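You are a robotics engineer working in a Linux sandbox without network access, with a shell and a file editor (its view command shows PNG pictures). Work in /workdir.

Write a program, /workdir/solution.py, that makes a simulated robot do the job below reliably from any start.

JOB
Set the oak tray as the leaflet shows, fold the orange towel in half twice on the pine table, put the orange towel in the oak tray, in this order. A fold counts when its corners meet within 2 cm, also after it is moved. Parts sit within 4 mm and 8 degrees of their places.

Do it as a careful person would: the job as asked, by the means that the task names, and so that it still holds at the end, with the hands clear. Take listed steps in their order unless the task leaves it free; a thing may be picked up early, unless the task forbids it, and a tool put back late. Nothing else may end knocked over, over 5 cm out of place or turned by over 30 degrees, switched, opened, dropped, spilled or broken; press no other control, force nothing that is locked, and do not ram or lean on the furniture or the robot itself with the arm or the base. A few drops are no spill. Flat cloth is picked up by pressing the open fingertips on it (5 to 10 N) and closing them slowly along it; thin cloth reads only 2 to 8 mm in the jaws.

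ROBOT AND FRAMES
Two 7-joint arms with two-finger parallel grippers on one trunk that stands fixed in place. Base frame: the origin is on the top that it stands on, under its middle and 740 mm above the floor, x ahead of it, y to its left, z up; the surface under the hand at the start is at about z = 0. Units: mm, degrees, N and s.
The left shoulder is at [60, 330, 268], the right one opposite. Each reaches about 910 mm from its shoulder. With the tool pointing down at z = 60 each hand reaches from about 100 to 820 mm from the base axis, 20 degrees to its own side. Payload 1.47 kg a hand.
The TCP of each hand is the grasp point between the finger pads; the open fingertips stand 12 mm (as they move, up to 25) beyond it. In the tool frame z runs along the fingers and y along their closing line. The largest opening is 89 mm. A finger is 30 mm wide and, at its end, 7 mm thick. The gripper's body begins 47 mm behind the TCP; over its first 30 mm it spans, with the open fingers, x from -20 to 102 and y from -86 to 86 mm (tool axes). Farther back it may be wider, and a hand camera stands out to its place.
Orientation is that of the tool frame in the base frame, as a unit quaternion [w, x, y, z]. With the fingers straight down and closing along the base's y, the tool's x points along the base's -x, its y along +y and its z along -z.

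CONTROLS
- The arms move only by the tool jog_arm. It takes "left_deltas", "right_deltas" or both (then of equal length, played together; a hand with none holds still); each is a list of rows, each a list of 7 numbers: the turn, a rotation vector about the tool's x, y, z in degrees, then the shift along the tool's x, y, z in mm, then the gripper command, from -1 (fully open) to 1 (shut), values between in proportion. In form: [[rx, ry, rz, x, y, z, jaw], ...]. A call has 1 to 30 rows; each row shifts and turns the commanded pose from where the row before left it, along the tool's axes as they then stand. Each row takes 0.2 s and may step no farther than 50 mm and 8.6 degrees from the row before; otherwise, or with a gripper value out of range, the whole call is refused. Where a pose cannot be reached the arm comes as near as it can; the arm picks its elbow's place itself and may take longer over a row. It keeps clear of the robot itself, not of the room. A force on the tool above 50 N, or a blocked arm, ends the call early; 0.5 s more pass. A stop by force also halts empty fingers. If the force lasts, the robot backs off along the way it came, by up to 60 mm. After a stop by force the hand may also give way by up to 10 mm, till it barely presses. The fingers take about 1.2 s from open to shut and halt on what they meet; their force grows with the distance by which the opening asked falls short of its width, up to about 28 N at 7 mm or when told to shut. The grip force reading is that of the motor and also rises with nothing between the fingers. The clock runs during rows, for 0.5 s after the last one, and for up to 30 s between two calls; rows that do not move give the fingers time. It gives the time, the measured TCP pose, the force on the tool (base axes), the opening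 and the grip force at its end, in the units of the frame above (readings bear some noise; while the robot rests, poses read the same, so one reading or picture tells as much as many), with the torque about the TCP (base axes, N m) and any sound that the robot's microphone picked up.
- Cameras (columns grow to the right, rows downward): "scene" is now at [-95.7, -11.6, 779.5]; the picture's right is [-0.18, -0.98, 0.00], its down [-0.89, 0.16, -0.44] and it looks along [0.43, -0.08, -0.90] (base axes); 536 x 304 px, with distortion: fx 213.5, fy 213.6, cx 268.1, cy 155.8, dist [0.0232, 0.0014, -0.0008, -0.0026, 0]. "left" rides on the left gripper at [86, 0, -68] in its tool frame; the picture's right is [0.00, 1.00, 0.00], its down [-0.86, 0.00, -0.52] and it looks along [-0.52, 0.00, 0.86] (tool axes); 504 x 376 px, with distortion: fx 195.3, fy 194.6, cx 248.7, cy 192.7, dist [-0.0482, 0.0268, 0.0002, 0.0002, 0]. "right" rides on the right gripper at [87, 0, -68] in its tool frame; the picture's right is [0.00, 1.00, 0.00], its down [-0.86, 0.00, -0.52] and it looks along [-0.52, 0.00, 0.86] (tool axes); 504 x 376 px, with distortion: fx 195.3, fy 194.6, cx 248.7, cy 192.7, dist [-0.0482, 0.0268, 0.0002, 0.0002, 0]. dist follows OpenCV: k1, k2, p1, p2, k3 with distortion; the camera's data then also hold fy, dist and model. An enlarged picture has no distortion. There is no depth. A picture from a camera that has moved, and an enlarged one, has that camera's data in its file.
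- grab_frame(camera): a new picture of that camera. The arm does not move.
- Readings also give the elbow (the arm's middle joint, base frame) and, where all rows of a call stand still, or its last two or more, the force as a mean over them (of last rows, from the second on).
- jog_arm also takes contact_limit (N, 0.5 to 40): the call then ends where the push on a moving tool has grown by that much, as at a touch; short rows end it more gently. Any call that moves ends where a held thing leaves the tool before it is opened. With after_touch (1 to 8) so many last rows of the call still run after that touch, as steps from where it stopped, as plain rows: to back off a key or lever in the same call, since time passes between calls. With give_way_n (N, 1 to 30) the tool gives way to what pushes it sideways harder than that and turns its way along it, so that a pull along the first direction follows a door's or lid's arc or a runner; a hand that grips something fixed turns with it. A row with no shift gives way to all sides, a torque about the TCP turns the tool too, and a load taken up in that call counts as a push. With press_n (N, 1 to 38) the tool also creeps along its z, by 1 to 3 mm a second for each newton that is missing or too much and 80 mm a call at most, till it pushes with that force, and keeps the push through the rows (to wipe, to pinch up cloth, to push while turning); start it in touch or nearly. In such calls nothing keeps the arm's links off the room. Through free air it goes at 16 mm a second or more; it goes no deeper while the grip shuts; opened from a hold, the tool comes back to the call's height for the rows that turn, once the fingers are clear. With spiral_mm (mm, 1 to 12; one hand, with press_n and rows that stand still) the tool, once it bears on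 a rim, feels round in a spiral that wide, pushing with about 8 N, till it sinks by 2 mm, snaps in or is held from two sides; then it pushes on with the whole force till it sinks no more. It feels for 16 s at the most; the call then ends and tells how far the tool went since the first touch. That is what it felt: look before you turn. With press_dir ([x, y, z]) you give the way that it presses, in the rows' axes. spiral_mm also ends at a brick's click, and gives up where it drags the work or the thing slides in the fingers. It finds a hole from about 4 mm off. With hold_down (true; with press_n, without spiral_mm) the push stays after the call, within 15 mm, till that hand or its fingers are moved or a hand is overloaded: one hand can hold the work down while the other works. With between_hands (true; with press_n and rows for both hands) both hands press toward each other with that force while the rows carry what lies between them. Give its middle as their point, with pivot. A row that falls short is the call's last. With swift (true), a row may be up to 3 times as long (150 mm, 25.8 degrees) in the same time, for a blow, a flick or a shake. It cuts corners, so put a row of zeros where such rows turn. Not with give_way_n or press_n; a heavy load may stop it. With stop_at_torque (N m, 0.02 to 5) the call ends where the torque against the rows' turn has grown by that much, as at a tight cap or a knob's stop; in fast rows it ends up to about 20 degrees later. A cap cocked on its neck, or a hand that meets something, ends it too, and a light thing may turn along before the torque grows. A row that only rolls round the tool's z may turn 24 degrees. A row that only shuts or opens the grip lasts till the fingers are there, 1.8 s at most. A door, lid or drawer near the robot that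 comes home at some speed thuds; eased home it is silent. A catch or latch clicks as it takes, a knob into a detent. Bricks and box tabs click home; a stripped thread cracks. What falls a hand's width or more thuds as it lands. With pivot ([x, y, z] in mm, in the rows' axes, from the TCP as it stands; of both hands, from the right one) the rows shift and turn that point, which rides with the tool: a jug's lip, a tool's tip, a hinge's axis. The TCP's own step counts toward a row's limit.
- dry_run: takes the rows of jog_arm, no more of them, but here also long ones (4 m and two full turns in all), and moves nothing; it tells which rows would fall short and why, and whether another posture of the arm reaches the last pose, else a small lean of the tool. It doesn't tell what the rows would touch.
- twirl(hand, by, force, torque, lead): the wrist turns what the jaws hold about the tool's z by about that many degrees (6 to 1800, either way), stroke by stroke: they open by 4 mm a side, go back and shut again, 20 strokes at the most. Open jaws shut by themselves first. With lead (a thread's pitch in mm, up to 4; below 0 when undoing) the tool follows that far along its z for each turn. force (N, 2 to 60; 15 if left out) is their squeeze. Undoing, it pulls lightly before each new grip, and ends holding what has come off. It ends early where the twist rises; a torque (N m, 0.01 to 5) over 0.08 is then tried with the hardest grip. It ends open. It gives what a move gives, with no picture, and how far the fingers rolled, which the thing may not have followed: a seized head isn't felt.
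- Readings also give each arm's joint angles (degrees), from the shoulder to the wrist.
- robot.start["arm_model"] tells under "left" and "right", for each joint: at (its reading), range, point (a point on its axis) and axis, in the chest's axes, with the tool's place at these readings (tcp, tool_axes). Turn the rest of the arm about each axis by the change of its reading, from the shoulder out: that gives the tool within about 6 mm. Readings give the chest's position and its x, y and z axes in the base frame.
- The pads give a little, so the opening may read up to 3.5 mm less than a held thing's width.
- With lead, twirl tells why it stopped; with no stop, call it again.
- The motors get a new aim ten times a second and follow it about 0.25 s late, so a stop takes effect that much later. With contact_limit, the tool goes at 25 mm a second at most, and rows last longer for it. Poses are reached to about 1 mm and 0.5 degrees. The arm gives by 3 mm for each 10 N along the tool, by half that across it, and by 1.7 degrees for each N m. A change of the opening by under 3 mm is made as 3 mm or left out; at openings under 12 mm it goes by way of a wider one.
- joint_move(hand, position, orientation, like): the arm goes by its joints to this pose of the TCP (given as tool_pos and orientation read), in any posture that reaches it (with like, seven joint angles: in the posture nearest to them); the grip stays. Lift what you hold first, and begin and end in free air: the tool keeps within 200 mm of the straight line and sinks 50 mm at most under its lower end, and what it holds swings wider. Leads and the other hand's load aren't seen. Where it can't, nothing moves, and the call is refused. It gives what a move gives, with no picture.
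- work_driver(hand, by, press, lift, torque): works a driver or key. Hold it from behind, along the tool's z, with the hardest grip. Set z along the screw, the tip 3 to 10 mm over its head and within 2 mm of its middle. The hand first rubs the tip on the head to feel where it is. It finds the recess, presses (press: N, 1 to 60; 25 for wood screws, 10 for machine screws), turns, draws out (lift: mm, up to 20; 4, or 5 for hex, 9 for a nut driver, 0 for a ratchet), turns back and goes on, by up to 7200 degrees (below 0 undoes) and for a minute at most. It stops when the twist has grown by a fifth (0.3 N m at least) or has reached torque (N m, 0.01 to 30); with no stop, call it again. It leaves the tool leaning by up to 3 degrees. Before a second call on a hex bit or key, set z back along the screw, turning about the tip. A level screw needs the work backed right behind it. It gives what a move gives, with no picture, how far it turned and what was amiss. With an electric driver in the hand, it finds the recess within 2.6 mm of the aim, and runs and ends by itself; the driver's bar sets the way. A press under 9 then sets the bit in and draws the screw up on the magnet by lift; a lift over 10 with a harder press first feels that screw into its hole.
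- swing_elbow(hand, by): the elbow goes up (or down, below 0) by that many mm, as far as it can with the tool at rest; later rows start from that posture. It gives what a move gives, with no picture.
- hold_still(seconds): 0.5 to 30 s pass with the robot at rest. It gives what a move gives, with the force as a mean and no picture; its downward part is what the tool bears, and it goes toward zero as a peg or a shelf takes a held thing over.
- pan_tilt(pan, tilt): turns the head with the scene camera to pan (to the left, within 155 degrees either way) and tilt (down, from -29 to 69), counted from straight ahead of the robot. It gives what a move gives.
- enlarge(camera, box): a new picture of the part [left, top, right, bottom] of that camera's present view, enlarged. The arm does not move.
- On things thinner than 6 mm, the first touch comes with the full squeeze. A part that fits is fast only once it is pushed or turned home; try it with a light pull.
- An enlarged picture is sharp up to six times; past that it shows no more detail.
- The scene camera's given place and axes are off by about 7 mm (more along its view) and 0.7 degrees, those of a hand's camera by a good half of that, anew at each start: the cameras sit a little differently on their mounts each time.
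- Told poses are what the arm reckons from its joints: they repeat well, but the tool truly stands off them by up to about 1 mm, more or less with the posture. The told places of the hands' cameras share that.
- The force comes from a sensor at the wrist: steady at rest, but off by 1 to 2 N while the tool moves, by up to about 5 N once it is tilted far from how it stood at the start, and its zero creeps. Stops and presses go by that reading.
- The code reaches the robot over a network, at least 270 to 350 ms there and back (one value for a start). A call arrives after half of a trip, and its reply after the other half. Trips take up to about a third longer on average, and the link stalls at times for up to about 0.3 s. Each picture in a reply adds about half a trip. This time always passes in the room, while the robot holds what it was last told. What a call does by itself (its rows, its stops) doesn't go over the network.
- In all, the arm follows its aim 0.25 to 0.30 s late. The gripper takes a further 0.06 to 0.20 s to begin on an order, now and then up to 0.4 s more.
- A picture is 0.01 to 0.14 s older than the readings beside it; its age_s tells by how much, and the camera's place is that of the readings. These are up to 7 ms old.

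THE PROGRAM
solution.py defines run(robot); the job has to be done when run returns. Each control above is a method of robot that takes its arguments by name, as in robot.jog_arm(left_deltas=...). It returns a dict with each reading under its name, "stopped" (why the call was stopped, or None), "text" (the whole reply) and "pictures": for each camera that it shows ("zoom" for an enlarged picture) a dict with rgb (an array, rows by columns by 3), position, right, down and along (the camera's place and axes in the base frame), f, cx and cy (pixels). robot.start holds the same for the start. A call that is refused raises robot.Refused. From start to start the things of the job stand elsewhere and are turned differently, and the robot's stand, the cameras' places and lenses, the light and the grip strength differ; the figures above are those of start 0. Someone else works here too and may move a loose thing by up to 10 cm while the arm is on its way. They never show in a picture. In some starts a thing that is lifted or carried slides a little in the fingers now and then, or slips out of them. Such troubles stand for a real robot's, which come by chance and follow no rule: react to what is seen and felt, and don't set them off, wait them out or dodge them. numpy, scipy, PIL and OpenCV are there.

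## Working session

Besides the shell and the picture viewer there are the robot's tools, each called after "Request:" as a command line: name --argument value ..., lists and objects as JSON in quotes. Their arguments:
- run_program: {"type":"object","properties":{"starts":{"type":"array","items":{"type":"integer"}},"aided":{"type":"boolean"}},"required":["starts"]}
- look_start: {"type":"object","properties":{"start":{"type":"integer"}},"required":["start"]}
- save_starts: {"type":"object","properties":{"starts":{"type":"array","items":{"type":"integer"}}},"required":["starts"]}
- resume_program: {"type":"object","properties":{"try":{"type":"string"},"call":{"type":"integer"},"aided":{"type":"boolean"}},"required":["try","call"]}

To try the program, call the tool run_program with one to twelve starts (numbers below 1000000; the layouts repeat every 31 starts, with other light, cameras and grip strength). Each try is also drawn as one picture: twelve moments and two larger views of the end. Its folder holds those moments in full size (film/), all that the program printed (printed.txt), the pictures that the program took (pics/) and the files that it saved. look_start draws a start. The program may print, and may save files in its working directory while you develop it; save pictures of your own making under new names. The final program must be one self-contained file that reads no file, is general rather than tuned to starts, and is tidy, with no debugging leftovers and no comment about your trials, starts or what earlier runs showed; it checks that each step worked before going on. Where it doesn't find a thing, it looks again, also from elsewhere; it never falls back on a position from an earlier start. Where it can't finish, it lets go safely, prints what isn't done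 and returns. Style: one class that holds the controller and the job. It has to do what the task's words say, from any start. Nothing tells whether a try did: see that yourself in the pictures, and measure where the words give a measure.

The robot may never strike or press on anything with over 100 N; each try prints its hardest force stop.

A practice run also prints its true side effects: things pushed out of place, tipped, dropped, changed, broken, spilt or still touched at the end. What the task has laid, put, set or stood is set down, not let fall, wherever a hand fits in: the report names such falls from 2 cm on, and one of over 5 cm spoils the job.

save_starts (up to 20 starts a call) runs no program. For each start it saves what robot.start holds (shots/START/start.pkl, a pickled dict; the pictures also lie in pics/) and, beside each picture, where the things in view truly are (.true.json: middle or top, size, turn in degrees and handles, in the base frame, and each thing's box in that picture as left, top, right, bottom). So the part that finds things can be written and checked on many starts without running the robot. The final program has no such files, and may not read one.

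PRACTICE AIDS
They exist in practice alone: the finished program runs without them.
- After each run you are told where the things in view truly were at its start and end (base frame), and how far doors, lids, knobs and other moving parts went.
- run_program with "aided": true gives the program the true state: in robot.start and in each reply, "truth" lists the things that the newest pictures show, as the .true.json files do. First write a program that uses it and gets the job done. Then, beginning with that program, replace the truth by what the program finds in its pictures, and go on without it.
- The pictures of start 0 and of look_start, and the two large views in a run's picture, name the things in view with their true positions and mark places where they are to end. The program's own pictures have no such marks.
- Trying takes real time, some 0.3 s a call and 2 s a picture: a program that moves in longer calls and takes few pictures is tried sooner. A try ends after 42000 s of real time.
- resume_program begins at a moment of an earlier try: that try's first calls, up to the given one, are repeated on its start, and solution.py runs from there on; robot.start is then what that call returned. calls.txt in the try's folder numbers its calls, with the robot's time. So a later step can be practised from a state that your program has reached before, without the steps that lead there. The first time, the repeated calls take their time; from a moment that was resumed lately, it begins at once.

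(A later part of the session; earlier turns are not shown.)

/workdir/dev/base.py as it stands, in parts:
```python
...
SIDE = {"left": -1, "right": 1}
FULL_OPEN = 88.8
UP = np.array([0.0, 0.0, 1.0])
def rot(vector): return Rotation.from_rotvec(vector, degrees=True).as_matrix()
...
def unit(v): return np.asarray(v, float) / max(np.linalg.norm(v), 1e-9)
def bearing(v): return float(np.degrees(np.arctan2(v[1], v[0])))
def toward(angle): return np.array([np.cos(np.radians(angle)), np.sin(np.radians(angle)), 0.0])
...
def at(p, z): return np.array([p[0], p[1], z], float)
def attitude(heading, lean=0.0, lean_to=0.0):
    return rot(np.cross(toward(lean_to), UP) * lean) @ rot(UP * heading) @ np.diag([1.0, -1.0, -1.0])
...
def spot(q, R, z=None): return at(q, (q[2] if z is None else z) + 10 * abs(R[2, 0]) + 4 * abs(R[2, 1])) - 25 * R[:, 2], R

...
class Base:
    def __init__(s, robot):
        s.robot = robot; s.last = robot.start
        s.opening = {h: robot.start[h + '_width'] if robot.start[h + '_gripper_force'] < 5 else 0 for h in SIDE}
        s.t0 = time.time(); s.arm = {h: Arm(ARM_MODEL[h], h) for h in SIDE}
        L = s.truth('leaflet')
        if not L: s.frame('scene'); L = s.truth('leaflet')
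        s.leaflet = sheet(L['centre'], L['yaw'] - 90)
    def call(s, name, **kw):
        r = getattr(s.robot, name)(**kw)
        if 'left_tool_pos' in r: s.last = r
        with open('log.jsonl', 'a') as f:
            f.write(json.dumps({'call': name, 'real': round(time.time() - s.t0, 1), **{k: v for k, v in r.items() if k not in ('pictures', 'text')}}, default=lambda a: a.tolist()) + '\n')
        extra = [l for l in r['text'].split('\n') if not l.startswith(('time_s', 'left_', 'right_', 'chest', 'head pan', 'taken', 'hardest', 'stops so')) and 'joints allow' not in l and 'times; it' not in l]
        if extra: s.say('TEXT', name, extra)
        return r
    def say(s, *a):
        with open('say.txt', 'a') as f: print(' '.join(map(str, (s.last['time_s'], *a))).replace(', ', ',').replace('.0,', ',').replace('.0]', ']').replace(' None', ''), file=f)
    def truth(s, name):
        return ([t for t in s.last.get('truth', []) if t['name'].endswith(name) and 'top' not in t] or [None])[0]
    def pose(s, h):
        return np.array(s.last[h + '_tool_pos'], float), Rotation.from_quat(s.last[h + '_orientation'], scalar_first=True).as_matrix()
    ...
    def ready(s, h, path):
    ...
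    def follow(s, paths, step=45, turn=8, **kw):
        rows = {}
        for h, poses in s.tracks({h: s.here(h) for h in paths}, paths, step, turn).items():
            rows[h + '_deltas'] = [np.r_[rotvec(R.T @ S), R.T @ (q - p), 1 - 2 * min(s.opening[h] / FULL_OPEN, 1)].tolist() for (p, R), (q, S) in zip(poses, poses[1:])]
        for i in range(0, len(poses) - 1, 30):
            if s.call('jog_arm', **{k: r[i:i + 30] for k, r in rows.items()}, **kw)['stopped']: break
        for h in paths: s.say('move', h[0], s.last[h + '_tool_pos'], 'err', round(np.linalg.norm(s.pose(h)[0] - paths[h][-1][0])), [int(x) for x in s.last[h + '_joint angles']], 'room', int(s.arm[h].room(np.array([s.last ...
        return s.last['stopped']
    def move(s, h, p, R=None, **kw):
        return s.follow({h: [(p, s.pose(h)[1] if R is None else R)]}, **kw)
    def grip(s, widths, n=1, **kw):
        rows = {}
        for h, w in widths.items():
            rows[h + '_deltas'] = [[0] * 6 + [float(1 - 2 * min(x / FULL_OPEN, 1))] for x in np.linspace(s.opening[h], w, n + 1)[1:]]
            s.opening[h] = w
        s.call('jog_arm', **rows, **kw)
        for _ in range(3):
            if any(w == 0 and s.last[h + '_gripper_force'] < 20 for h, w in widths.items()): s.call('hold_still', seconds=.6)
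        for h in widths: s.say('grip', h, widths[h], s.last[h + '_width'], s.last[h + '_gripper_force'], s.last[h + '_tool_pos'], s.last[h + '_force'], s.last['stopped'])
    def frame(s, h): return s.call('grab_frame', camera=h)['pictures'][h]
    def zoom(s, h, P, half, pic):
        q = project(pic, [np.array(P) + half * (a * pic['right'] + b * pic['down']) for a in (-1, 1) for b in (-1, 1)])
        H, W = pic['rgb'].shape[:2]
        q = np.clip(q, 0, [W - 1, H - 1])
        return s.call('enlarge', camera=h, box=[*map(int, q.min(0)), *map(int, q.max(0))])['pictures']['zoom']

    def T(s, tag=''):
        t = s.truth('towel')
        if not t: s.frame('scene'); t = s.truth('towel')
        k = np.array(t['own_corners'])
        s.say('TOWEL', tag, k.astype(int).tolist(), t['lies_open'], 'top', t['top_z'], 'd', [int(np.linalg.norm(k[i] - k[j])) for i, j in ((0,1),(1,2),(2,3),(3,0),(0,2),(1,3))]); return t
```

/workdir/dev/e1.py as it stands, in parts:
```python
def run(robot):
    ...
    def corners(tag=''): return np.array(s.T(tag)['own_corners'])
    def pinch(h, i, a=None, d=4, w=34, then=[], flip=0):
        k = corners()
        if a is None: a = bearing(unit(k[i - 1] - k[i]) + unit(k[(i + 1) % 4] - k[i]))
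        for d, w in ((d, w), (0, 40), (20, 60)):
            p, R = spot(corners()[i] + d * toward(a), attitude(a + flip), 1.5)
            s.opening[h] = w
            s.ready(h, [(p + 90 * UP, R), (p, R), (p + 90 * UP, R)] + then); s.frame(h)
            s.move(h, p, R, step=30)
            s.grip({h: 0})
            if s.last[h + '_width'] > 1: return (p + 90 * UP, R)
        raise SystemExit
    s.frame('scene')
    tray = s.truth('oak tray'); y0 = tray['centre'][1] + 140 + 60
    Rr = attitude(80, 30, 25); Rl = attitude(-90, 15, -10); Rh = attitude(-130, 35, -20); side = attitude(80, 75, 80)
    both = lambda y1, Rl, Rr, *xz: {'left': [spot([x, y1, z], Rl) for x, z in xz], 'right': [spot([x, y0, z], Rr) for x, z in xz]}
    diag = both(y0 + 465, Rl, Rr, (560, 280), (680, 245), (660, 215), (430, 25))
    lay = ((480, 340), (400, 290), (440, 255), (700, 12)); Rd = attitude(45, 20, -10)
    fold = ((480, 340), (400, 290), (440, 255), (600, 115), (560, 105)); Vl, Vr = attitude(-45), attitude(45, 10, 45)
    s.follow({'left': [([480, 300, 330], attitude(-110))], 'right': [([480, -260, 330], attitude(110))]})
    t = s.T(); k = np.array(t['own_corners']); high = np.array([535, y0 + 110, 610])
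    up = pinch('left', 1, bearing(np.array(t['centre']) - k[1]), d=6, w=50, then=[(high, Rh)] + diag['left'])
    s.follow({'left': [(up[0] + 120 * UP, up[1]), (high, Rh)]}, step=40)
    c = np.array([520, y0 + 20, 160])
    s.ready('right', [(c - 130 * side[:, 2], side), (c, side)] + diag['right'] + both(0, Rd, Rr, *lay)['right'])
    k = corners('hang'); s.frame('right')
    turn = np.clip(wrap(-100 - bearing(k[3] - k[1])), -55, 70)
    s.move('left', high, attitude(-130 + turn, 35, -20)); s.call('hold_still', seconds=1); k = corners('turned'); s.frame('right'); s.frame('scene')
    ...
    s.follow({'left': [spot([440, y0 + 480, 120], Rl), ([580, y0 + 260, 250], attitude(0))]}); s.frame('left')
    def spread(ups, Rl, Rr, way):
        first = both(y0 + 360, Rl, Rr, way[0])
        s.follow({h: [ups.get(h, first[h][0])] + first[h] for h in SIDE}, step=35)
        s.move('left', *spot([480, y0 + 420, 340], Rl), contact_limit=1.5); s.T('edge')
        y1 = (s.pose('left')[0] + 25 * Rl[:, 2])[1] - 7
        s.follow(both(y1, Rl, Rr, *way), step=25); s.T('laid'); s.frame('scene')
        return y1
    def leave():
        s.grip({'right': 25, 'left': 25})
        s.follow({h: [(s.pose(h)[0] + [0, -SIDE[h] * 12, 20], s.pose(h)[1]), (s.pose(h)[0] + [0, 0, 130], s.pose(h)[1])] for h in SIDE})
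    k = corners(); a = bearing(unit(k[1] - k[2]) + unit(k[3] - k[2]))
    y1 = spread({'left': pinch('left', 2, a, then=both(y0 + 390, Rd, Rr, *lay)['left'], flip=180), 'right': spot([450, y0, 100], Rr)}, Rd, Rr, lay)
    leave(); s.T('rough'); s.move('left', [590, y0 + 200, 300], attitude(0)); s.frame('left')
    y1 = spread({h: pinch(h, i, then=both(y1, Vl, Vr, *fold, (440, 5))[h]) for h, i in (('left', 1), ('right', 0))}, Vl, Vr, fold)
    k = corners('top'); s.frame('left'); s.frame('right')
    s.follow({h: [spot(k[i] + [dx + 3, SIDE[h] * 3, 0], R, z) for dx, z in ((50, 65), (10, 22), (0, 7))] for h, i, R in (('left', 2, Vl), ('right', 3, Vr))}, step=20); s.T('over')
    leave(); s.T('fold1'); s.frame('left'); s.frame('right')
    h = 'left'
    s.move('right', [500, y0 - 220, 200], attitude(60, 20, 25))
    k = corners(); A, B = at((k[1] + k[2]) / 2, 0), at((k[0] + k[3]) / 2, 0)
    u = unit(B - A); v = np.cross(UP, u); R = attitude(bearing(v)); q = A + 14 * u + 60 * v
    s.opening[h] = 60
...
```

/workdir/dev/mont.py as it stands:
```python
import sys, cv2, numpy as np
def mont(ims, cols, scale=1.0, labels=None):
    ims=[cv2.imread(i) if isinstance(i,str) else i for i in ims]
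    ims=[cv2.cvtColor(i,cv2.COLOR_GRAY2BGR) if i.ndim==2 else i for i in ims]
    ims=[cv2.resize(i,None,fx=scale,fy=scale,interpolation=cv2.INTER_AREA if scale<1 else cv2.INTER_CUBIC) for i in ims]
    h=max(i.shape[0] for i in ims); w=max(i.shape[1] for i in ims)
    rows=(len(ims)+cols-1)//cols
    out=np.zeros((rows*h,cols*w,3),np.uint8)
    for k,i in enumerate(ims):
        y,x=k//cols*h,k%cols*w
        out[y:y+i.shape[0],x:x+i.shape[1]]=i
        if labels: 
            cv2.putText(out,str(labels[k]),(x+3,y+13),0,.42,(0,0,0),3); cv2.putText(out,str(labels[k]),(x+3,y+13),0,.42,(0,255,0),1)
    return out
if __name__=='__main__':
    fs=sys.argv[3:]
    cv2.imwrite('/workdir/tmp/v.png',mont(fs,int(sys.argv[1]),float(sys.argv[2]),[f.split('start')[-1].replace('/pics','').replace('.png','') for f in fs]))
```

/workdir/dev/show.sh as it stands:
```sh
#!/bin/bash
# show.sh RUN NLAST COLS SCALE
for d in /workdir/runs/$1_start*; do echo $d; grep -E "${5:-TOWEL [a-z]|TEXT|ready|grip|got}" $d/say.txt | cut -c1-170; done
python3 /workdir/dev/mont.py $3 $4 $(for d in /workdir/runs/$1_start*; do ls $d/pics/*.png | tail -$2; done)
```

Request:
resume_program --try "018_start25" --call 25 --aided true

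```text
start 25: the program ran to its end; ended at 184 s after 53 calls; force stops 0; side effects: wt towel is still touched; picture: runs/019_start25/film.png
truly, at the start (base frame, mm): oak tray middle [573.0, -186.0, 12.0], turned 91.0 degrees; teal miniature middle [384.0, 85.0, 44.0], turned 127.0 degrees; pink miniature middle [368.0, 211.0, 14.0], turned 1.0 degrees; yellow miniature middle [345.0, 35.0, 44.0], turned 90.0 degrees; stoneware crock middle [361.0, -25.0, 31.0], turned 158.0 degrees; wide cork middle [359.0, -112.0, 19.0], turned -95.0 degrees; china dish middle [345.0, -237.0, 20.0], turned 90.0 degrees; olive soap tablet middle [345.0, -164.0, 19.0], turned 90.0 degrees; orange towel middle [579.0, 283.0, 20.0], its own corners [[547.0, 348.0, 3.0], [473.0, 231.0, 15.0], [666.0, 247.0, 3.0], [636.0, 334.0, 8.0]], 31% lying open; pine table top [340.0, -10.0, 0.0], turned -90.0 degrees; oak tray top [574.0, -224.0, 6.0], turned 91.0 degrees; yellow t-shirt middle [606.0, -441.0, 31.0], its own corners (two of the hem, then the upper outer ends) [[574.0, -453.0, 9.0], [600.0, -460.0, 1.0], [664.0, -528.0, 1.0], [579.0, -342.0, 2.0]], the middle of its top edge [650.0, -425.0, 2.0], 22% lying open; oak tray leaflet middle [168.0, 41.0, 133.0], turned 91.0 degrees; toiletries board middle [345.0, -50.0, 4.0], turned 90.0 degrees
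truly, at the end (base frame, mm): oak tray middle [573.0, -186.0, 12.0], turned 91.0 degrees; teal miniature middle [384.0, 85.0, 44.0], turned 127.0 degrees; pink miniature middle [368.0, 211.0, 14.0], turned 1.0 degrees; yellow miniature middle [345.0, 35.0, 44.0], turned 90.0 degrees; stoneware crock middle [361.0, -25.0, 31.0], turned 158.0 degrees; wide cork middle [359.0, -112.0, 19.0], turned -95.0 degrees; china dish middle [345.0, -237.0, 20.0], turned 90.0 degrees; olive soap tablet middle [345.0, -164.0, 19.0], turned 90.0 degrees; orange towel middle [488.0, 220.0, 13.0], its own corners [[586.0, 100.0, 3.0], [475.0, 459.0, 28.0], [649.0, 302.0, 11.0], [428.0, 13.0, 33.0]], 54% lying open; pine table top [340.0, -10.0, 0.0], turned -90.0 degrees; oak tray top [574.0, -224.0, 6.0], turned 91.0 degrees; toiletries board middle [345.0, -50.0, 4.0], turned 90.0 degrees; oak tray leaflet middle [168.0, 41.0, 133.0], turned 91.0 degrees
```

```bash
cd /workdir && grep -E "RES|TEXT" runs/019_start25/say.txt | cut -c1-200
```

```text
71.3 RES tiny [(7.3,0.8,1.7),(1.5,0.8,2.2),(1.4,0.8,1.4),(6.5,1.6,1.6)] [614. 338.   3.]
77.3 RES one [(2.5,0,23.2)] [614. 338.   3.]
84.8 RES still [(3.3,3.6,28.1)] [616. 336.   2.]
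101.0 RES press [(6.7,4.8,8.1),(1.6,4.8,8.3),(1.3,4.8,7.4),(2.6,4,28.0)] [621. 336.   4.]
107.9 RES tiny [(3.4,4,27.6)] [623. 333.  10.]
113.5 RES one [(1.7,4,27.6)] [627. 332.   9.]
120.3 RES still [(2.8,4,27.3)] [629. 328.  10.]
127.4 RES press [(3.2,4,27.6)] [633. 326.  10.]
134.9 RES tiny [(3.3,4,27.9)] [635. 323.  11.]
141.4 RES one [(2.6,4,27.7)] [638. 320.  10.]
149.0 RES still [(3.8,4,27.9)] [642. 316.  11.]
156.4 RES press [(3.4,4,28.5)] [646. 313.  11.]
163.6 RES tiny [(3.4,4,28.0)] [648. 310.  11.]
168.9 RES one [(1.7,3.6,28.2)] [645. 311.  13.]
175.7 RES still [(3.3,4,27.2)] [644. 305.  11.]
181.9 RES press [(2.7,4.4,27.4)] [645. 300.  19.]
```

```bash
cd /workdir
cat > dev/e3.py <<'E'
def run(robot):
    s = Base(robot)
    def corners(tag=''): return np.array(s.T(tag)['own_corners'])
    I = {'left': 1, 'right': 0}; home = corners()
    for n, (d, z) in enumerate([(d, z) for r in range(3) for z in (0, 2) for d in (-3, 1, 5, 9)]):
        k = corners(); P = {}; A = {}
        for h, i in I.items():
            A[h] = a = bearing(unit(k[i - 1] - k[i]) + unit(k[i + 1] - k[i]))
            P[h] = spot(k[i] + d * toward(a), attitude(a), z); s.opening[h] = 46
            if not n: s.ready(h, [(P[h][0] + 80 * UP, P[h][1]), P[h]])
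        s.follow({h: [(p + 25 * UP, R), (p + 24 * UP, R), (p + 23 * UP, R), (p, R)] for h, (p, R) in P.items()}, step=20)
        s.call('jog_arm', left_deltas=[[0] * 6 + [1]], right_deltas=[[0] * 6 + [1]]); s.opening = {h: 0 for h in I}
        r1 = s.last; k1 = corners()
        s.follow({h: [(p + 60 * UP - 3 * toward(A[h]), R)] for h, (p, R) in P.items()}); r2 = s.last; k2 = corners()
        s.follow({h: [spot(home[I[h]] + d * toward(A[h]), R, 5)] for h, (p, R) in P.items()}, step=20); s.grip({h: 25 for h in I})
        s.follow({h: [(s.pose(h)[0] + 25 * UP, R)] for h, (p, R) in P.items()})
        for h, i in I.items():
            r = lambda v: (v @ rot(UP * A[h])).round().astype(int).tolist()
            s.say('RES', d, z, h[0], 'z0', k[i][2], 'w', r1[h + '_width'], int(r1[h + '_gripper_force']), 'f', int(r1[h + '_force'][2]), 'up', r2[h + '_width'], r(k2[i] - np.array(r2[h + '_tool_pos']) + 25 * UP))
E
cat dev/base.py dev/e3.py > solution.py
```

```text
(no output)
```

Request:
resume_program --try "010_start26" --call 44 --aided true

```text
start 26: the program ran to its end; ended at 362 s after 146 calls; force stops 1, the hardest at 50 N; side effects: none; picture: runs/020_start26/film.png
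truly, at the start (base frame, mm): oak tray middle [572.0, -280.0, 12.0], turned 94.0 degrees; teal miniature middle [345.0, -9.0, 44.0], turned 90.0 degrees; pink miniature middle [334.0, 67.0, 44.0], turned -172.0 degrees; yellow miniature middle [408.0, 4.0, 36.0], turned -87.0 degrees; stoneware crock middle [328.0, -136.0, 31.0], turned -160.0 degrees; wide cork middle [397.0, -72.0, 15.0], turned 176.0 degrees; china dish middle [357.0, -378.0, 19.0], turned 119.0 degrees; olive soap tablet middle [345.0, -264.0, 19.0], turned 90.0 degrees; orange towel middle [610.0, 153.0, 20.0], its own corners [[618.0, 221.0, 3.0], [491.0, 137.0, 12.0], [665.0, 87.0, 3.0], [683.0, 190.0, 4.0]], 31% lying open; pine table top [340.0, -110.0, 0.0], turned -90.0 degrees; oak tray top [575.0, -318.0, 6.0], turned 94.0 degrees; toiletries board middle [345.0, -150.0, 4.0], turned 90.0 degrees; oak tray leaflet middle [175.0, -27.0, 133.0], turned 91.0 degrees
truly, at the end (base frame, mm): oak tray middle [572.0, -280.0, 12.0], turned 94.0 degrees; teal miniature middle [323.0, -11.0, 44.0], turned 93.0 degrees; pink miniature middle [307.0, 65.0, 44.0], turned -169.0 degrees; yellow miniature middle [382.0, 36.0, 36.0], turned -81.0 degrees; stoneware crock middle [313.0, -139.0, 31.0], turned -156.0 degrees; wide cork middle [382.0, -90.0, 15.0], turned -160.0 degrees; china dish middle [357.0, -379.0, 19.0], turned 122.0 degrees; olive soap tablet middle [338.0, -265.0, 19.0], turned 93.0 degrees; orange towel middle [475.0, 111.0, 7.0], its own corners [[435.0, -47.0, 16.0], [498.0, 332.0, 26.0], [666.0, 201.0, 3.0], [444.0, -111.0, 7.0]], 67% lying open; pine table top [340.0, -110.0, 0.0], turned -90.0 degrees; oak tray top [575.0, -318.0, 6.0], turned 94.0 degrees; toiletries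 board middle [331.0, -152.0, 4.0], turned 93.0 degrees; oak tray leaflet middle [175.0, -27.0, 133.0], turned 91.0 degrees
```

```bash
cd /workdir && grep -E "RES" runs/020_start26/say.txt | cut -d' ' -f3- | sort -s -n -k1,1 -k2,2 | paste - - 
```

```text
-3 0 l z0 3.0 w 1.9 26 f 1 up 1.9 [10,0,6]	-3 0 r z0 5.0 w 2.9 28 f 1 up 2.9 [7,0,7]
-3 0 l z0 48.0 w 4.3 27 f 2 up 4.3 [3,0,22]	-3 0 r z0 39.0 w 4.3 27 f 3 up 4.0 [3,0,35]
-3 0 l z0 24.0 w 2.9 28 f 11 up 2.9 [1,0,20]	-3 0 r z0 14.0 w 7.2 20 f 6 up 7.2 [4,0,14]
-3 2 l z0 3.0 w 2.4 28 f 0 up 2.4 [4,0,4]	-3 2 r z0 7.0 w 0.0 23 f 0 up 0.0 [8,8,-54]
-3 2 l z0 18.0 w 2.9 28 f 5 up 2.9 [3,0,14]	-3 2 r z0 14.0 w 7.9 16 f 4 up 7.9 [8,1,12]
-3 2 l z0 26.0 w 2.9 28 f 7 up 2.9 [2,0,21]	-3 2 r z0 16.0 w 7.2 20 f 4 up 7.2 [7,1,13]
1 0 l z0 36.0 w 1.9 27 f 0 up 1.9 [7,0,10]	1 0 r z0 37.0 w 2.9 28 f 0 up 2.9 [16,0,6]
1 0 l z0 25.0 w 5.5 19 f 8 up 5.2 [3,0,31]	1 0 r z0 44.0 w 6.8 15 f 3 up 4.8 [36,-40,20]
1 0 l z0 24.0 w 3.1 28 f 12 up 2.9 [-1,0,22]	1 0 r z0 15.0 w 6.8 19 f 7 up 6.8 [2,1,15]
1 2 l z0 32.0 w 3.1 28 f 0 up 3.1 [-1,0,1]	1 2 r z0 7.0 w 4.0 28 f 0 up 4.0 [-1,1,8]
1 2 l z0 19.0 w 2.9 27 f 7 up 2.4 [-2,0,13]	1 2 r z0 15.0 w 7.2 19 f 4 up 7.2 [2,2,14]
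1 2 l z0 24.0 w 3.1 27 f 9 up 2.9 [-2,0,19]	1 2 r z0 16.0 w 7.2 15 f 2 up 7.2 [0,2,14]
5 0 l z0 35.0 w 1.2 7 f 11 up 0.0 [-20,-27,-42]	5 0 r z0 18.0 w 4.0 27 f 5 up 3.6 [3,0,16]
5 0 l z0 14.0 w 3.1 28 f 10 up 3.1 [-1,0,11]	5 0 r z0 9.0 w 6.0 18 f 6 up 5.5 [-6,0,7]
5 0 l z0 23.0 w 2.9 27 f 11 up 2.9 [-2,0,21]	5 0 r z0 17.0 w 7.2 15 f 6 up 7.2 [-2,0,13]
5 2 l z0 4.0 w 4.0 28 f 3 up 4.0 [0,0,-1]	5 2 r z0 9.0 w 4.0 28 f 0 up 4.0 [-5,0,0]
5 2 l z0 18.0 w 2.4 28 f 7 up 2.4 [-4,0,11]	5 2 r z0 14.0 w 7.2 16 f 4 up 7.2 [-3,2,13]
5 2 l z0 24.0 w 2.9 28 f 7 up 2.9 [-4,0,19]	5 2 r z0 18.0 w 7.2 15 f 2 up 7.2 [-3,2,12]
9 0 l z0 13.0 w 4.8 7 f 5 up 4.3 [-12,0,6]	9 0 r z0 15.0 w 5.2 19 f 4 up 4.8 [-18,1,13]
9 0 l z0 15.0 w 2.9 27 f 11 up 2.9 [-10,0,14]	9 0 r z0 26.0 w 6.8 24 f 11 up 6.5 [14,1,14]
9 0 l z0 24.0 w 3.1 28 f 13 up 2.9 [-8,0,20]	9 0 r z0 15.0 w 6.8 17 f 5 up 6.8 [-3,2,14]
9 2 l z0 15.0 w 6.5 14 f 2 up 6.5 [-11,0,1]	9 2 r z0 25.0 w 4.0 28 f 3 up 4.0 [-2,0,-1]
9 2 l z0 21.0 w 3.1 28 f 9 up 2.9 [-7,1,17]	9 2 r z0 12.0 w 6.5 21 f 3 up 6.5 [-2,1,14]
9 2 l z0 26.0 w 2.9 28 f 10 up 2.9 [-7,0,21]	9 2 r z0 18.0 w 7.2 16 f 3 up 7.2 [-7,1,12]
```

```bash
cd /workdir
python3 - <<'E'
s=open('dev/base.py').read()
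s=s.replace("""        for _ in range(3):
            if any(w == 0 and s.last[h + '_gripper_force'] < 20 for h, w in widths.items()): s.call('hold_still', seconds=.6)
""","""        for h, w in [*widths.items()] * 2:
            if w == 0 and s.last[h + '_gripper_force'] < 13:
                s.say('grip weak 0 ', s.last[h + '_width'], s.last[h + '_gripper_force']); s.call('jog_arm', **{h + '_deltas': [[0] * 6 + [1 - 2 * (s.last[h + '_width'] + 6) / FULL_OPEN], [0] * 6 + [1]]})
""")
open('dev/base.py','w').write(s)
s=open('dev/e1.py').read()
a=s.index("    s.follow({'left': [([480, 300, 330]"); b=s.index("    def spread"); c=s.index("    k = corners(); a = bearing(unit(k[1] - k[2])"); d=s.index("    y1 = spread({h: pinch(h, i")
s=s[:a]+s[b:c]+"    y1 = y0 + 385\n"+s[d:]
s=s.replace("d=4, w=34","d=2, w=46").replace("(0, 40), (20, 60)","(0, 46), (5, 50), (20, 60)").replace("flip), 1.5)","flip), 1)").replace("_width'] > 1: return","_width'] > 1.5: return")
s=s.replace("s.grip({'right': 25, 'left': 25})","s.grip({'right': 45, 'left': 45})").replace("s.pose(h)[0] + [0, -SIDE[h] * 12, 20]","s.pose(h)[0] - 20 * s.pose(h)[1][:, 0] + 10 * UP")
open('dev/e2.py','w').write(s)
E
cat dev/base.py dev/e2.py > solution.py; grep " 69.2 " runs/014_start13/calls.txt;  grep " 71.1 " runs/014_start4/calls.txt;  grep " 77.7 " runs/014_start25/calls.txt
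```

```text
33 69.2 s jog_arm
32 71.1 s jog_arm
32 77.7 s jog_arm
```

Request:
resume_program --try "014_start13" --call 33 --aided true

```text
start 13: the program crashed; ended at 70 s after 1 calls; force stops 0; side effects: none; picture: runs/021_start13/film.png
truly, at the start (base frame, mm): oak tray middle [568.0, -219.0, 12.0], turned 94.0 degrees; teal miniature middle [373.0, -93.0, 44.0], turned -162.0 degrees; pink miniature middle [423.0, 90.0, 14.0], turned -90.0 degrees; yellow miniature middle [345.0, -15.0, 44.0], turned 90.0 degrees; stoneware crock middle [420.0, -7.0, 23.0], turned 110.0 degrees; wide cork middle [345.0, -150.0, 19.0], turned 90.0 degrees; china dish middle [309.0, -315.0, 20.0], turned -123.0 degrees; olive soap tablet middle [345.0, -214.0, 19.0], turned 90.0 degrees; orange towel middle [573.0, 224.0, 22.0], its own corners [[546.0, 294.0, 3.0], [479.0, 165.0, 15.0], [667.0, 199.0, 3.0], [535.0, 279.0, 53.0]], 29% lying open; pine table top [340.0, -60.0, 0.0], turned -90.0 degrees; oak tray top [571.0, -256.0, 6.0], turned 94.0 degrees; toiletries board middle [345.0, -100.0, 4.0], turned 90.0 degrees; oak tray leaflet middle [174.0, 40.0, 133.0], turned 89.0 degrees
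truly, at the end (base frame, mm): oak tray middle [568.0, -219.0, 12.0], turned 94.0 degrees; teal miniature middle [373.0, -93.0, 44.0], turned -162.0 degrees; pink miniature middle [423.0, 90.0, 14.0], turned -90.0 degrees; yellow miniature middle [345.0, -15.0, 44.0], turned 90.0 degrees; stoneware crock middle [420.0, -7.0, 23.0], turned 110.0 degrees; wide cork middle [345.0, -150.0, 19.0], turned 90.0 degrees; olive soap tablet middle [345.0, -214.0, 19.0], turned 90.0 degrees; orange towel middle [637.0, 164.0, 1.0], its own corners [[496.0, -29.0, 6.0], [514.0, 369.0, 3.0], [764.0, 351.0, -36.0], [764.0, -34.0, -14.0]], 95% lying open; pine table top [340.0, -60.0, 0.0], turned -90.0 degrees; oak tray top [571.0, -256.0, 6.0], turned 94.0 degrees; toiletries board middle [345.0, -100.0, 4.0], turned 90.0 degrees
Traceback (most recent call last):
  File "solution.py", line 170, in run
    s = Base(robot)
  File "solution.py", line 91, in __init__
    s.leaflet = sheet(L['centre'], L['yaw'] - 90)
                      ~^^^^^^^^^^
TypeError: 'NoneType' object is not subscriptable
```

Request:
resume_program --try "014_start4" --call 32 --aided true

```text
start 4: the program crashed; ended at 72 s after 1 calls; force stops 0; side effects: none; picture: runs/022_start4/film.png
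truly, at the start (base frame, mm): oak tray middle [577.0, -181.0, 12.0], turned 89.0 degrees; teal miniature middle [387.0, 99.0, 44.0], turned -121.0 degrees; pink miniature middle [345.0, 147.0, 44.0], turned 90.0 degrees; yellow miniature middle [329.0, 65.0, 44.0], turned 85.0 degrees; stoneware crock middle [371.0, -28.0, 31.0], turned -157.0 degrees; wide cork middle [353.0, -102.0, 19.0], turned 3.0 degrees; china dish middle [324.0, -261.0, 20.0], turned 79.0 degrees; olive soap tablet middle [345.0, -164.0, 19.0], turned 90.0 degrees; orange towel middle [598.0, 281.0, 20.0], its own corners [[573.0, 349.0, 3.0], [493.0, 234.0, 15.0], [687.0, 241.0, 3.0], [671.0, 328.0, 9.0]], 30% lying open; pine table top [340.0, -10.0, 0.0], turned -90.0 degrees; oak tray top [576.0, -219.0, 6.0], turned 89.0 degrees; yellow t-shirt middle [606.0, -441.0, 31.0], its own corners (two of the hem, then the upper outer ends) [[574.0, -453.0, 9.0], [600.0, -460.0, 1.0], [664.0, -528.0, 1.0], [579.0, -342.0, 2.0]], the middle of its top edge [650.0, -425.0, 2.0], 22% lying open; oak tray leaflet middle [165.0, 21.0, 133.0], turned 91.0 degrees; toiletries board middle [345.0, -50.0, 4.0], turned 90.0 degrees
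truly, at the end (base frame, mm): oak tray middle [577.0, -181.0, 12.0], turned 89.0 degrees; teal miniature middle [387.0, 99.0, 44.0], turned -121.0 degrees; pink miniature middle [345.0, 147.0, 44.0], turned 90.0 degrees; yellow miniature middle [329.0, 65.0, 44.0], turned 85.0 degrees; stoneware crock middle [371.0, -28.0, 31.0], turned -157.0 degrees; wide cork middle [353.0, -102.0, 19.0], turned 3.0 degrees; china dish middle [324.0, -261.0, 20.0], turned 79.0 degrees; olive soap tablet middle [345.0, -164.0, 19.0], turned 90.0 degrees; orange towel middle [621.0, 204.0, 4.0], its own corners [[478.0, 13.0, 5.0], [512.0, 411.0, 3.0], [728.0, 392.0, 27.0], [717.0, 11.0, 33.0]], 87% lying open; pine table top [340.0, -10.0, 0.0], turned -90.0 degrees; oak tray top [576.0, -219.0, 6.0], turned 89.0 degrees; toiletries board middle [345.0, -50.0, 4.0], turned 90.0 degrees
Traceback (most recent call last):
  File "solution.py", line 170, in run
    s = Base(robot)
  File "solution.py", line 91, in __init__
    s.leaflet = sheet(L['centre'], L['yaw'] - 90)
                      ~^^^^^^^^^^
TypeError: 'NoneType' object is not subscriptable
```

```bash
cd /workdir && dev/show.sh "02[12]" 6 6 0.6 "TOWEL (tu|diag l|e|l|r|o|f|p)|TEXT.*(leant|reach|left the)|grip .* 0 "
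```

```text
/workdir/runs/021_start13
/workdir/runs/022_start4grep: /workdir/runs/021_start13/say.txt: No such file or directory
grep: /workdir/runs/022_start4/say.txt: No such file or directory
```

View /workdir/tmp/v.png

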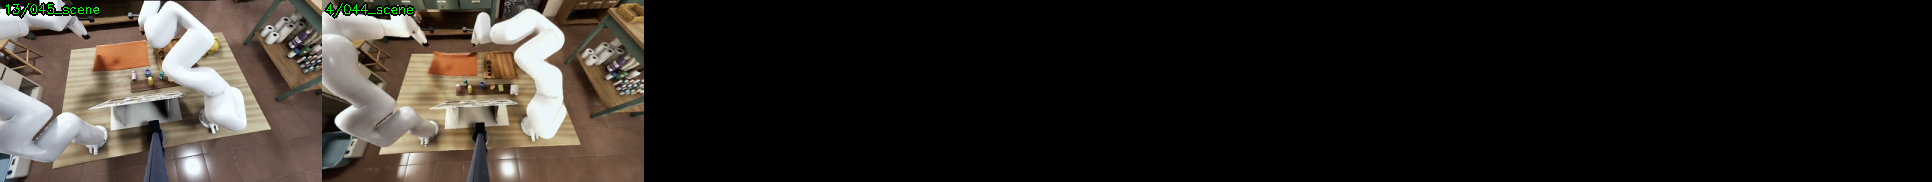

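```bash
cd /workdir && sed -i "s/if not L: s.frame('scene'); L = s.truth('leaflet')/if not L: s.frame('scene'); L = s.truth('leaflet') or {'centre': [168, 20], 'yaw': 90}/" dev/base.py && cat dev/base.py dev/e2.py > solution.py
```

```text
(no output)
```

Request:
resume_program --try "014_start4" --call 32 --aided true

```text
start 4: the program ran to its end; ended at 128 s after 34 calls; force stops 0; side effects: none; picture: runs/023_start4/film.png
truly, at the start (base frame, mm): oak tray middle [577.0, -181.0, 12.0], turned 89.0 degrees; teal miniature middle [387.0, 99.0, 44.0], turned -121.0 degrees; pink miniature middle [345.0, 147.0, 44.0], turned 90.0 degrees; yellow miniature middle [329.0, 65.0, 44.0], turned 85.0 degrees; stoneware crock middle [371.0, -28.0, 31.0], turned -157.0 degrees; wide cork middle [353.0, -102.0, 19.0], turned 3.0 degrees; china dish middle [324.0, -261.0, 20.0], turned 79.0 degrees; olive soap tablet middle [345.0, -164.0, 19.0], turned 90.0 degrees; orange towel middle [598.0, 281.0, 20.0], its own corners [[573.0, 349.0, 3.0], [493.0, 234.0, 15.0], [687.0, 241.0, 3.0], [671.0, 328.0, 9.0]], 30% lying open; pine table top [340.0, -10.0, 0.0], turned -90.0 degrees; oak tray top [576.0, -219.0, 6.0], turned 89.0 degrees; yellow t-shirt middle [606.0, -441.0, 31.0], its own corners (two of the hem, then the upper outer ends) [[574.0, -453.0, 9.0], [600.0, -460.0, 1.0], [664.0, -528.0, 1.0], [579.0, -342.0, 2.0]], the middle of its top edge [650.0, -425.0, 2.0], 22% lying open; oak tray leaflet middle [165.0, 21.0, 133.0], turned 91.0 degrees; toiletries board middle [345.0, -50.0, 4.0], turned 90.0 degrees
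truly, at the end (base frame, mm): oak tray middle [576.0, -191.0, 12.0], turned 91.0 degrees; teal miniature middle [387.0, 99.0, 44.0], turned -121.0 degrees; pink miniature middle [345.0, 147.0, 44.0], turned 90.0 degrees; yellow miniature middle [329.0, 65.0, 44.0], turned 85.0 degrees; stoneware crock middle [371.0, -28.0, 31.0], turned -157.0 degrees; wide cork middle [353.0, -102.0, 19.0], turned 3.0 degrees; china dish middle [324.0, -261.0, 20.0], turned 79.0 degrees; olive soap tablet middle [345.0, -164.0, 19.0], turned 90.0 degrees; orange towel middle [538.0, 97.0, 15.0], its own corners [[484.0, -4.0, 18.0], [476.0, 16.0, 21.0], [567.0, 75.0, 27.0], [472.0, -9.0, 4.0]], 26% lying open; pine table top [340.0, -10.0, 0.0], turned -90.0 degrees; oak tray top [576.0, -229.0, 6.0], turned 91.0 degrees; toiletries board middle [345.0, -50.0, 4.0], turned 90.0 degrees; yellow t-shirt middle [606.0, -441.0, 31.0], its own corners (two of the hem, then the upper outer ends) [[574.0, -453.0, 9.0], [600.0, -460.0, 1.0], [664.0, -528.0, 1.0], [579.0, -342.0, 2.0]], the middle of its top edge [650.0, -425.0, 2.0], 22% lying open; oak tray leaflet middle [165.0, 21.0, 133.0], turned 91.0 degrees
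```

Request:
resume_program --try "014_start13" --call 33 --aided true

```text
start 13: the program ran to its end; ended at 144 s after 33 calls; force stops 0; side effects: none; picture: runs/024_start13/film.png
truly, at the start (base frame, mm): oak tray middle [568.0, -219.0, 12.0], turned 94.0 degrees; teal miniature middle [373.0, -93.0, 44.0], turned -162.0 degrees; pink miniature middle [423.0, 90.0, 14.0], turned -90.0 degrees; yellow miniature middle [345.0, -15.0, 44.0], turned 90.0 degrees; stoneware crock middle [420.0, -7.0, 23.0], turned 110.0 degrees; wide cork middle [345.0, -150.0, 19.0], turned 90.0 degrees; china dish middle [309.0, -315.0, 20.0], turned -123.0 degrees; olive soap tablet middle [345.0, -214.0, 19.0], turned 90.0 degrees; orange towel middle [573.0, 224.0, 22.0], its own corners [[546.0, 294.0, 3.0], [479.0, 165.0, 15.0], [667.0, 199.0, 3.0], [535.0, 279.0, 53.0]], 29% lying open; pine table top [340.0, -60.0, 0.0], turned -90.0 degrees; oak tray top [571.0, -256.0, 6.0], turned 94.0 degrees; toiletries board middle [345.0, -100.0, 4.0], turned 90.0 degrees; oak tray leaflet middle [174.0, 40.0, 133.0], turned 89.0 degrees
truly, at the end (base frame, mm): oak tray middle [568.0, -219.0, 12.0], turned 94.0 degrees; teal miniature middle [372.0, -93.0, 44.0], turned -162.0 degrees; pink miniature middle [422.0, 100.0, 14.0], turned -90.0 degrees; yellow miniature middle [344.0, -15.0, 44.0], turned 90.0 degrees; stoneware crock middle [409.0, -19.0, 23.0], turned 119.0 degrees; wide cork middle [344.0, -150.0, 19.0], turned 90.0 degrees; china dish middle [309.0, -315.0, 20.0], turned -123.0 degrees; olive soap tablet middle [345.0, -214.0, 19.0], turned 90.0 degrees; orange towel middle [514.0, 113.0, 13.0], its own corners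 [[464.0, 12.0, 15.0], [464.0, 32.0, 22.0], [429.0, 62.0, 36.0], [430.0, 8.0, 8.0]], 30% lying open; pine table top [340.0, -60.0, 0.0], turned -90.0 degrees; oak tray top [571.0, -256.0, 6.0], turned 94.0 degrees; toiletries board middle [344.0, -100.0, 4.0], turned 90.0 degrees; yellow t-shirt middle [606.0, -492.0, 31.0], its own corners (two of the hem, then the upper outer ends) [[574.0, -503.0, 9.0], [600.0, -510.0, 1.0], [664.0, -578.0, 1.0], [579.0, -392.0, 2.0]], the middle of its top edge [649.0, -475.0, 2.0], 22% lying open; oak tray leaflet middle [174.0, 40.0, 133.0], turned 89.0 degrees
```

```bash
cd /workdir && dev/show.sh "02[34]" 6 6 0.6 "TOWEL (tu|diag l|e|l|r|o|f|p)|TEXT.*(leant|reach|left the)|grip .* 0 "
```

```text
/workdir/runs/023_start4
77.9 grip left 0 2.6 28.2 [513,409,25] [0.3,-0.1,-0.4]
84.8 grip right 0 0.0 22.6 [476.4,18.4,25.5] [-0.2,-0.4,0]
90.9 grip right 0 5.0 28.0 [490.4,32.4,28.2] [-0.2,1.7,3.1]
96.2 TOWEL edge [[465,6,348],[483,396,342],[547,378,89],[504,-11,131]] 0.19 top 358.0 d [390,261,393,221,460,458]
100.8 TOWEL laid [[546,4,114],[562,389,107],[520,373,3],[485,-18,4]] 0.46 top 125.0 d [385,113,392,127,386,426]
104.3 TOWEL over [[473,-28,18],[525,365,11],[519,368,2],[472,-21,3]] 0.47 top 29.0 d [396,11,391,16,398,389]
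107.9 TOWEL fold1 [[476,-24,20],[517,358,10],[504,360,3],[468,-17,3]] 0.47 top 25.0 d [384,14,378,20,385,378]
117.6 grip left 0 7.9 25.0 [570.5,338.6,30.7] [-0.1,-2.5,7.9]
117.6 TOWEL pinched [[482,-3,18],[539,370,27],[515,381,3],[471,-7,4]] 0.46 top 31.0 d [377,35,390,18,385,383]
122.7 TOWEL over2 [[482,-3,19],[500,78,53],[540,126,65],[471,-7,4]] 0.26 top 65.0 d [89,63,161,19,148,102]
125.0 TOWEL open [[486,1,20],[485,62,49],[553,119,64],[475,-5,4]] 0.26 top 70.0 d [67,89,158,20,142,81]
127.3 TOWEL fold2 [[484,-4,18],[476,16,21],[567,75,27],[472,-9,4]] 0.26 top 54.0 d [21,108,128,19,114,30]
/workdir/runs/024_start13
80.0 grip weak 0  4.5 7.5
86.3 grip weak 0  3.8 9.5
92.6 grip left 0 3.5 10.4 [514.9,367.3,25.7] [-0.2,-0.2,0]
103.0 grip weak 0  3.2 7.4
105.7 grip right 0 1.9 27.6 [495.4,-24.2,26.1] [0.2,0.3,-0.1]
111.9 TOWEL edge [[485,-12,357],[484,381,342],[454,371,85],[502,-21,96]] 0.16 top 357.0 d [393,258,395,261,470,471]
116.6 TOWEL laid [[566,-16,123],[564,373,107],[429,372,6],[440,9,29]] 0.62 top 123.0 d [389,168,363,159,427,392]
120.8 TOWEL over [[448,17,24],[436,367,9],[427,373,5],[421,6,3]] 0.51 top 39.0 d [350,11,367,35,357,361]
124.5 TOWEL fold1 [[453,6,15],[456,365,9],[428,373,6],[419,6,8]] 0.56 top 36.0 d [359,29,367,34,367,360]
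134.5 grip left 0 9.3 27.3 [504.3,352.9,32.3] [-0.1,-1.4,10.1]
134.5 TOWEL pinched [[459,15,14],[466,364,24],[450,386,18],[424,14,6]] 0.53 top 37.0 d [349,27,373,35,371,352]
139.6 TOWEL over2 [[460,16,14],[474,93,45],[477,109,53],[427,13,8]] 0.29 top 54.0 d [84,18,117,33,102,99]
141.5 TOWEL open [[462,18,14],[469,82,49],[476,93,63],[429,15,8]] 0.3 top 63.0 d [73,19,106,33,90,88]
143.8 TOWEL fold2 [[464,12,15],[464,32,22],[429,62,36],[430,8,8]] 0.3 top 46.0 d [21,48,60,34,64,43]
```

View /workdir/tmp/v.png

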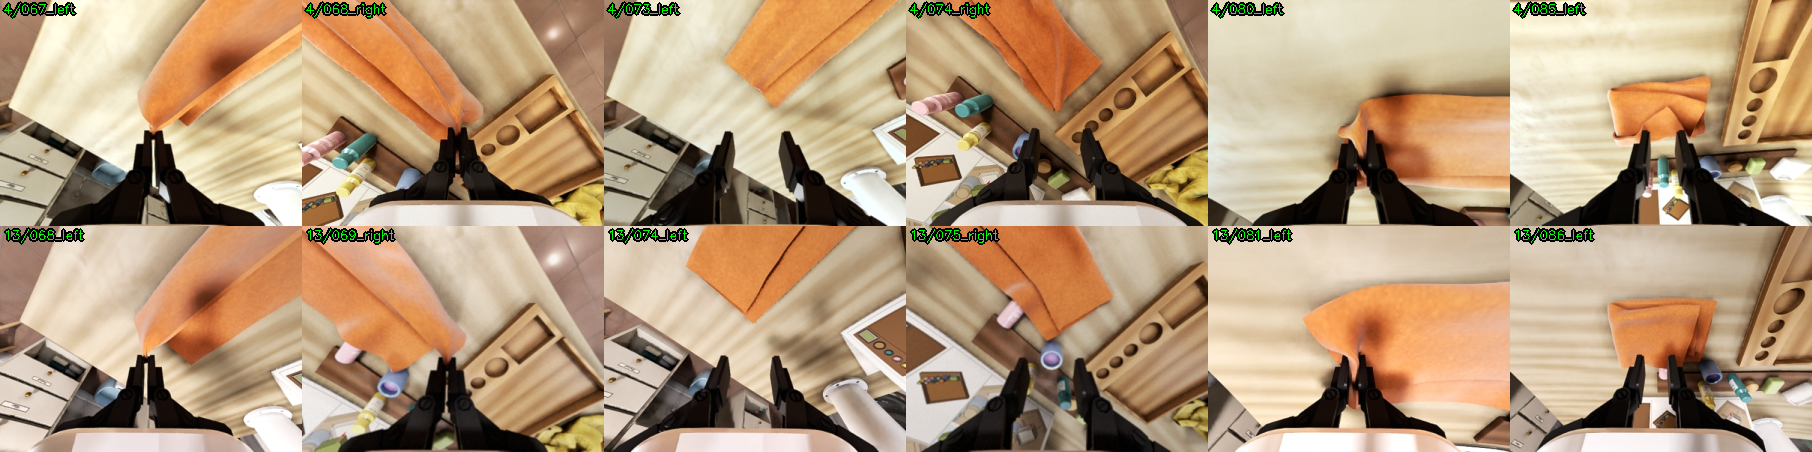

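```bash
cd /workdir
cat > dev/e2.py <<'E'
def run(robot):
    s = Base(robot)
    def corners(tag=''): return np.array(s.T(tag)['own_corners'])
    def view(p, r): s.zoom('scene', p, r, s.frame('scene'))
    k = corners('start'); s.frame('scene'); tray = s.truth('oak tray'); y0 = tray['centre'][1] + 200
    M = {'right': at((k[0] + k[3]) / 2, 0), 'left': at((k[1] + k[2]) / 2, 0)}; v = unit(M['left'] - M['right']); span = np.linalg.norm(M['left'] - M['right']) - 24
    for h in SIDE:
        R = attitude(bearing(SIDE[h] * v)); q = M[h] + 12 * SIDE[h] * v
        s.opening[h] = 60
        s.ready(h, [spot(q, R, 90), spot(q, R, 0), spot(q, R, 170)])
        s.move(h, *spot(q, R, -1), step=30)
    s.grip({'left': 0, 'right': 0}); s.T('pinched'); s.frame('left'); s.frame('right')
    both = lambda *xz: {h: [spot([x, y0 + 20 + (h == 'left') * (span + 4), z], attitude(90 * SIDE[h])) for x, z in xz] for h in SIDE}
    s.follow(both((600, 165)), step=20); s.T('lifted'); view([600, y0 + 200, 80], 250)
    s.follow(both((630, 140), (590, 115), (520, 50), (490, 15), (470, 6)), step=20); s.T('laid')
    s.grip({'left': 40, 'right': 40}); s.T('open')
    s.follow({h: [(s.pose(h)[0] + [0, -SIDE[h] * 15, 15], s.pose(h)[1]), (s.pose(h)[0] + [50, 0, 120], s.pose(h)[1])] for h in SIDE}); k = corners('fold1'); s.frame('left'); s.frame('right')
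    s.move('right', [500, y0 - 220, 200], attitude(60, 20, 25))
    h = 'left'; A, B = at((k[1] + k[2]) / 2, 0), at((k[0] + k[3]) / 2, 0)
    u = unit(B - A); v = np.cross(UP, u); R = attitude(bearing(v)); q = (A + B) / 2 - 66 * v
    s.opening[h] = 75
    s.ready(h, [spot(q, R, 90), spot(q, R, 3), spot(q, R, 220), spot(q + 200 * u, R, 20)])
    s.move(h, *spot(q, R, -3), step=30)
    s.grip({h: 0}); k = corners('pinched'); s.frame('left')
    R = attitude(0)
    s.follow({h: [spot(q, R, 220), spot([520, y0 + 330, 215], R)]}, step=25); s.T('lifted'); view([520, y0 + 330, 110], 170)
    s.follow({h: [spot([520, y0 + y, z], R) for y, z in ((310, 195), (250, 160), (100, 50), (60, 18), (30, 10))]}, step=20); s.T('laid')
    s.grip({h: 50}); s.T('open')
    s.follow({h: [spot([520, y0 + 25, 60], R), spot([540, y0 + 120, 170], R)]}); s.T('fold2'); s.frame('left')
E
cat dev/base.py dev/e2.py > solution.py
```

```text
(no output)
```

Request:
resume_program --try "010_start26" --call 44 --aided true

```text
start 26: the program ran to its end; ended at 139 s after 28 calls; force stops 0; side effects: none; picture: runs/025_start26/film.png
truly, at the start (base frame, mm): oak tray middle [572.0, -280.0, 12.0], turned 94.0 degrees; teal miniature middle [345.0, -9.0, 44.0], turned 90.0 degrees; pink miniature middle [334.0, 67.0, 44.0], turned -172.0 degrees; yellow miniature middle [408.0, 4.0, 36.0], turned -87.0 degrees; stoneware crock middle [328.0, -136.0, 31.0], turned -160.0 degrees; wide cork middle [397.0, -72.0, 15.0], turned 176.0 degrees; china dish middle [357.0, -378.0, 19.0], turned 119.0 degrees; olive soap tablet middle [345.0, -264.0, 19.0], turned 90.0 degrees; orange towel middle [610.0, 153.0, 20.0], its own corners [[618.0, 221.0, 3.0], [491.0,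 137.0, 12.0], [665.0, 87.0, 3.0], [683.0, 190.0, 4.0]], 31% lying open; pine table top [340.0, -110.0, 0.0], turned -90.0 degrees; oak tray top [575.0, -318.0, 6.0], turned 94.0 degrees; toiletries board middle [345.0, -150.0, 4.0], turned 90.0 degrees; oak tray leaflet middle [175.0, -27.0, 133.0], turned 91.0 degrees
truly, at the end (base frame, mm): oak tray middle [572.0, -280.0, 12.0], turned 94.0 degrees; teal miniature middle [345.0, -9.0, 44.0], turned 90.0 degrees; pink miniature middle [334.0, 67.0, 44.0], turned -172.0 degrees; yellow miniature middle [408.0, 4.0, 36.0], turned -87.0 degrees; stoneware crock middle [328.0, -136.0, 31.0], turned -160.0 degrees; wide cork middle [397.0, -72.0, 15.0], turned 176.0 degrees; china dish middle [357.0, -378.0, 19.0], turned 119.0 degrees; olive soap tablet middle [345.0, -264.0, 19.0], turned 90.0 degrees; orange towel middle [531.0, 25.0, 13.0], its own corners [[578.0, 121.0, 3.0], [585.0, 129.0, 5.0], [588.0, 137.0, 7.0], [593.0, 95.0, 3.0]], 26% lying open; pine table top [340.0, -110.0, 0.0], turned -90.0 degrees; oak tray top [575.0, -318.0, 6.0], turned 94.0 degrees; toiletries board middle [345.0, -150.0, 4.0], turned 90.0 degrees; yellow t-shirt middle [606.0, -542.0, 31.0], its own corners (two of the hem, then the upper outer ends) [[574.0, -553.0, 9.0], [600.0, -560.0, 1.0], [664.0, -628.0, 1.0], [579.0, -442.0, 2.0]], the middle of its top edge [649.0, -525.0, 2.0], 22% lying open; oak tray leaflet middle [175.0, -27.0, 133.0], turned 91.0 degrees
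```

```bash
cd /workdir && sed -i 's#ls $d/pics/\*.png | tail#ls $d/pics/*.png | grep -v "${6:-scene}" | tail#' dev/show.sh && dev/show.sh "025" 8 4 0.8 "TOWEL [a-z]|TEXT.*(leant|reach|left the)|grip .* 0 "
```

```text
/workdir/runs/025_start26
85.8 TOWEL start [[435,-53,5],[488,343,3],[757,307,2],[710,-75,8]] 0.99 top 8.0 d [399,271,384,275,483,473]
97.8 grip left 0 4.3 17.5 [621.8,313.5,28.9] [-0.7,-1,7.3]
97.8 grip right 0 5.2 18.4 [575.2,-50,28.6] [-1,0.5,7.7]
97.8 TOWEL pinched [[464,-58,5],[516,338,3],[735,313,3],[685,-82,9]] 0.86 top 21.0 d [399,220,398,222,459,452]
101.4 TOWEL lifted [[562,-77,46],[566,315,43],[611,318,39],[606,-77,45]] 0.15 top 176.0 d [392,45,395,44,398,394]
106.2 TOWEL laid [[579,-77,3],[583,318,3],[592,319,6],[590,-76,13]] 0.5 top 27.0 d [395,9,395,14,396,394]
109.1 TOWEL open [[585,-75,3],[588,315,3],[597,316,6],[596,-73,13]] 0.5 top 26.0 d [390,9,389,15,391,388]
110.8 TOWEL fold1 [[585,-75,3],[589,315,3],[598,316,5],[597,-72,13]] 0.5 top 32.0 d [390,9,388,15,391,387]
123.3 grip left 0 10.8 25.3 [531,119.3,30.9] [-0.8,-0.9,15]
123.3 TOWEL pinched [[584,-53,3],[591,290,3],[600,291,6],[595,-51,13]] 0.43 top 40.0 d [343,9,342,15,344,341]
127.7 TOWEL lifted [[568,259,34],[577,264,31],[584,281,36],[577,223,40]] 0.09 top 237.0 d [10,19,58,37,27,41]
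133.7 TOWEL laid [[574,111,3],[582,119,5],[584,127,8],[590,86,3]] 0.25 top 44.0 d [11,8,41,29,19,34]
136.2 TOWEL open [[578,121,3],[585,129,5],[588,137,7],[593,95,3]] 0.26 top 40.0 d [10,8,42,30,19,34]
138.0 TOWEL fold2 [[578,121,3],[585,129,5],[588,137,7],[593,95,3]] 0.26 top 43.0 d [10,8,42,30,19,34]
```

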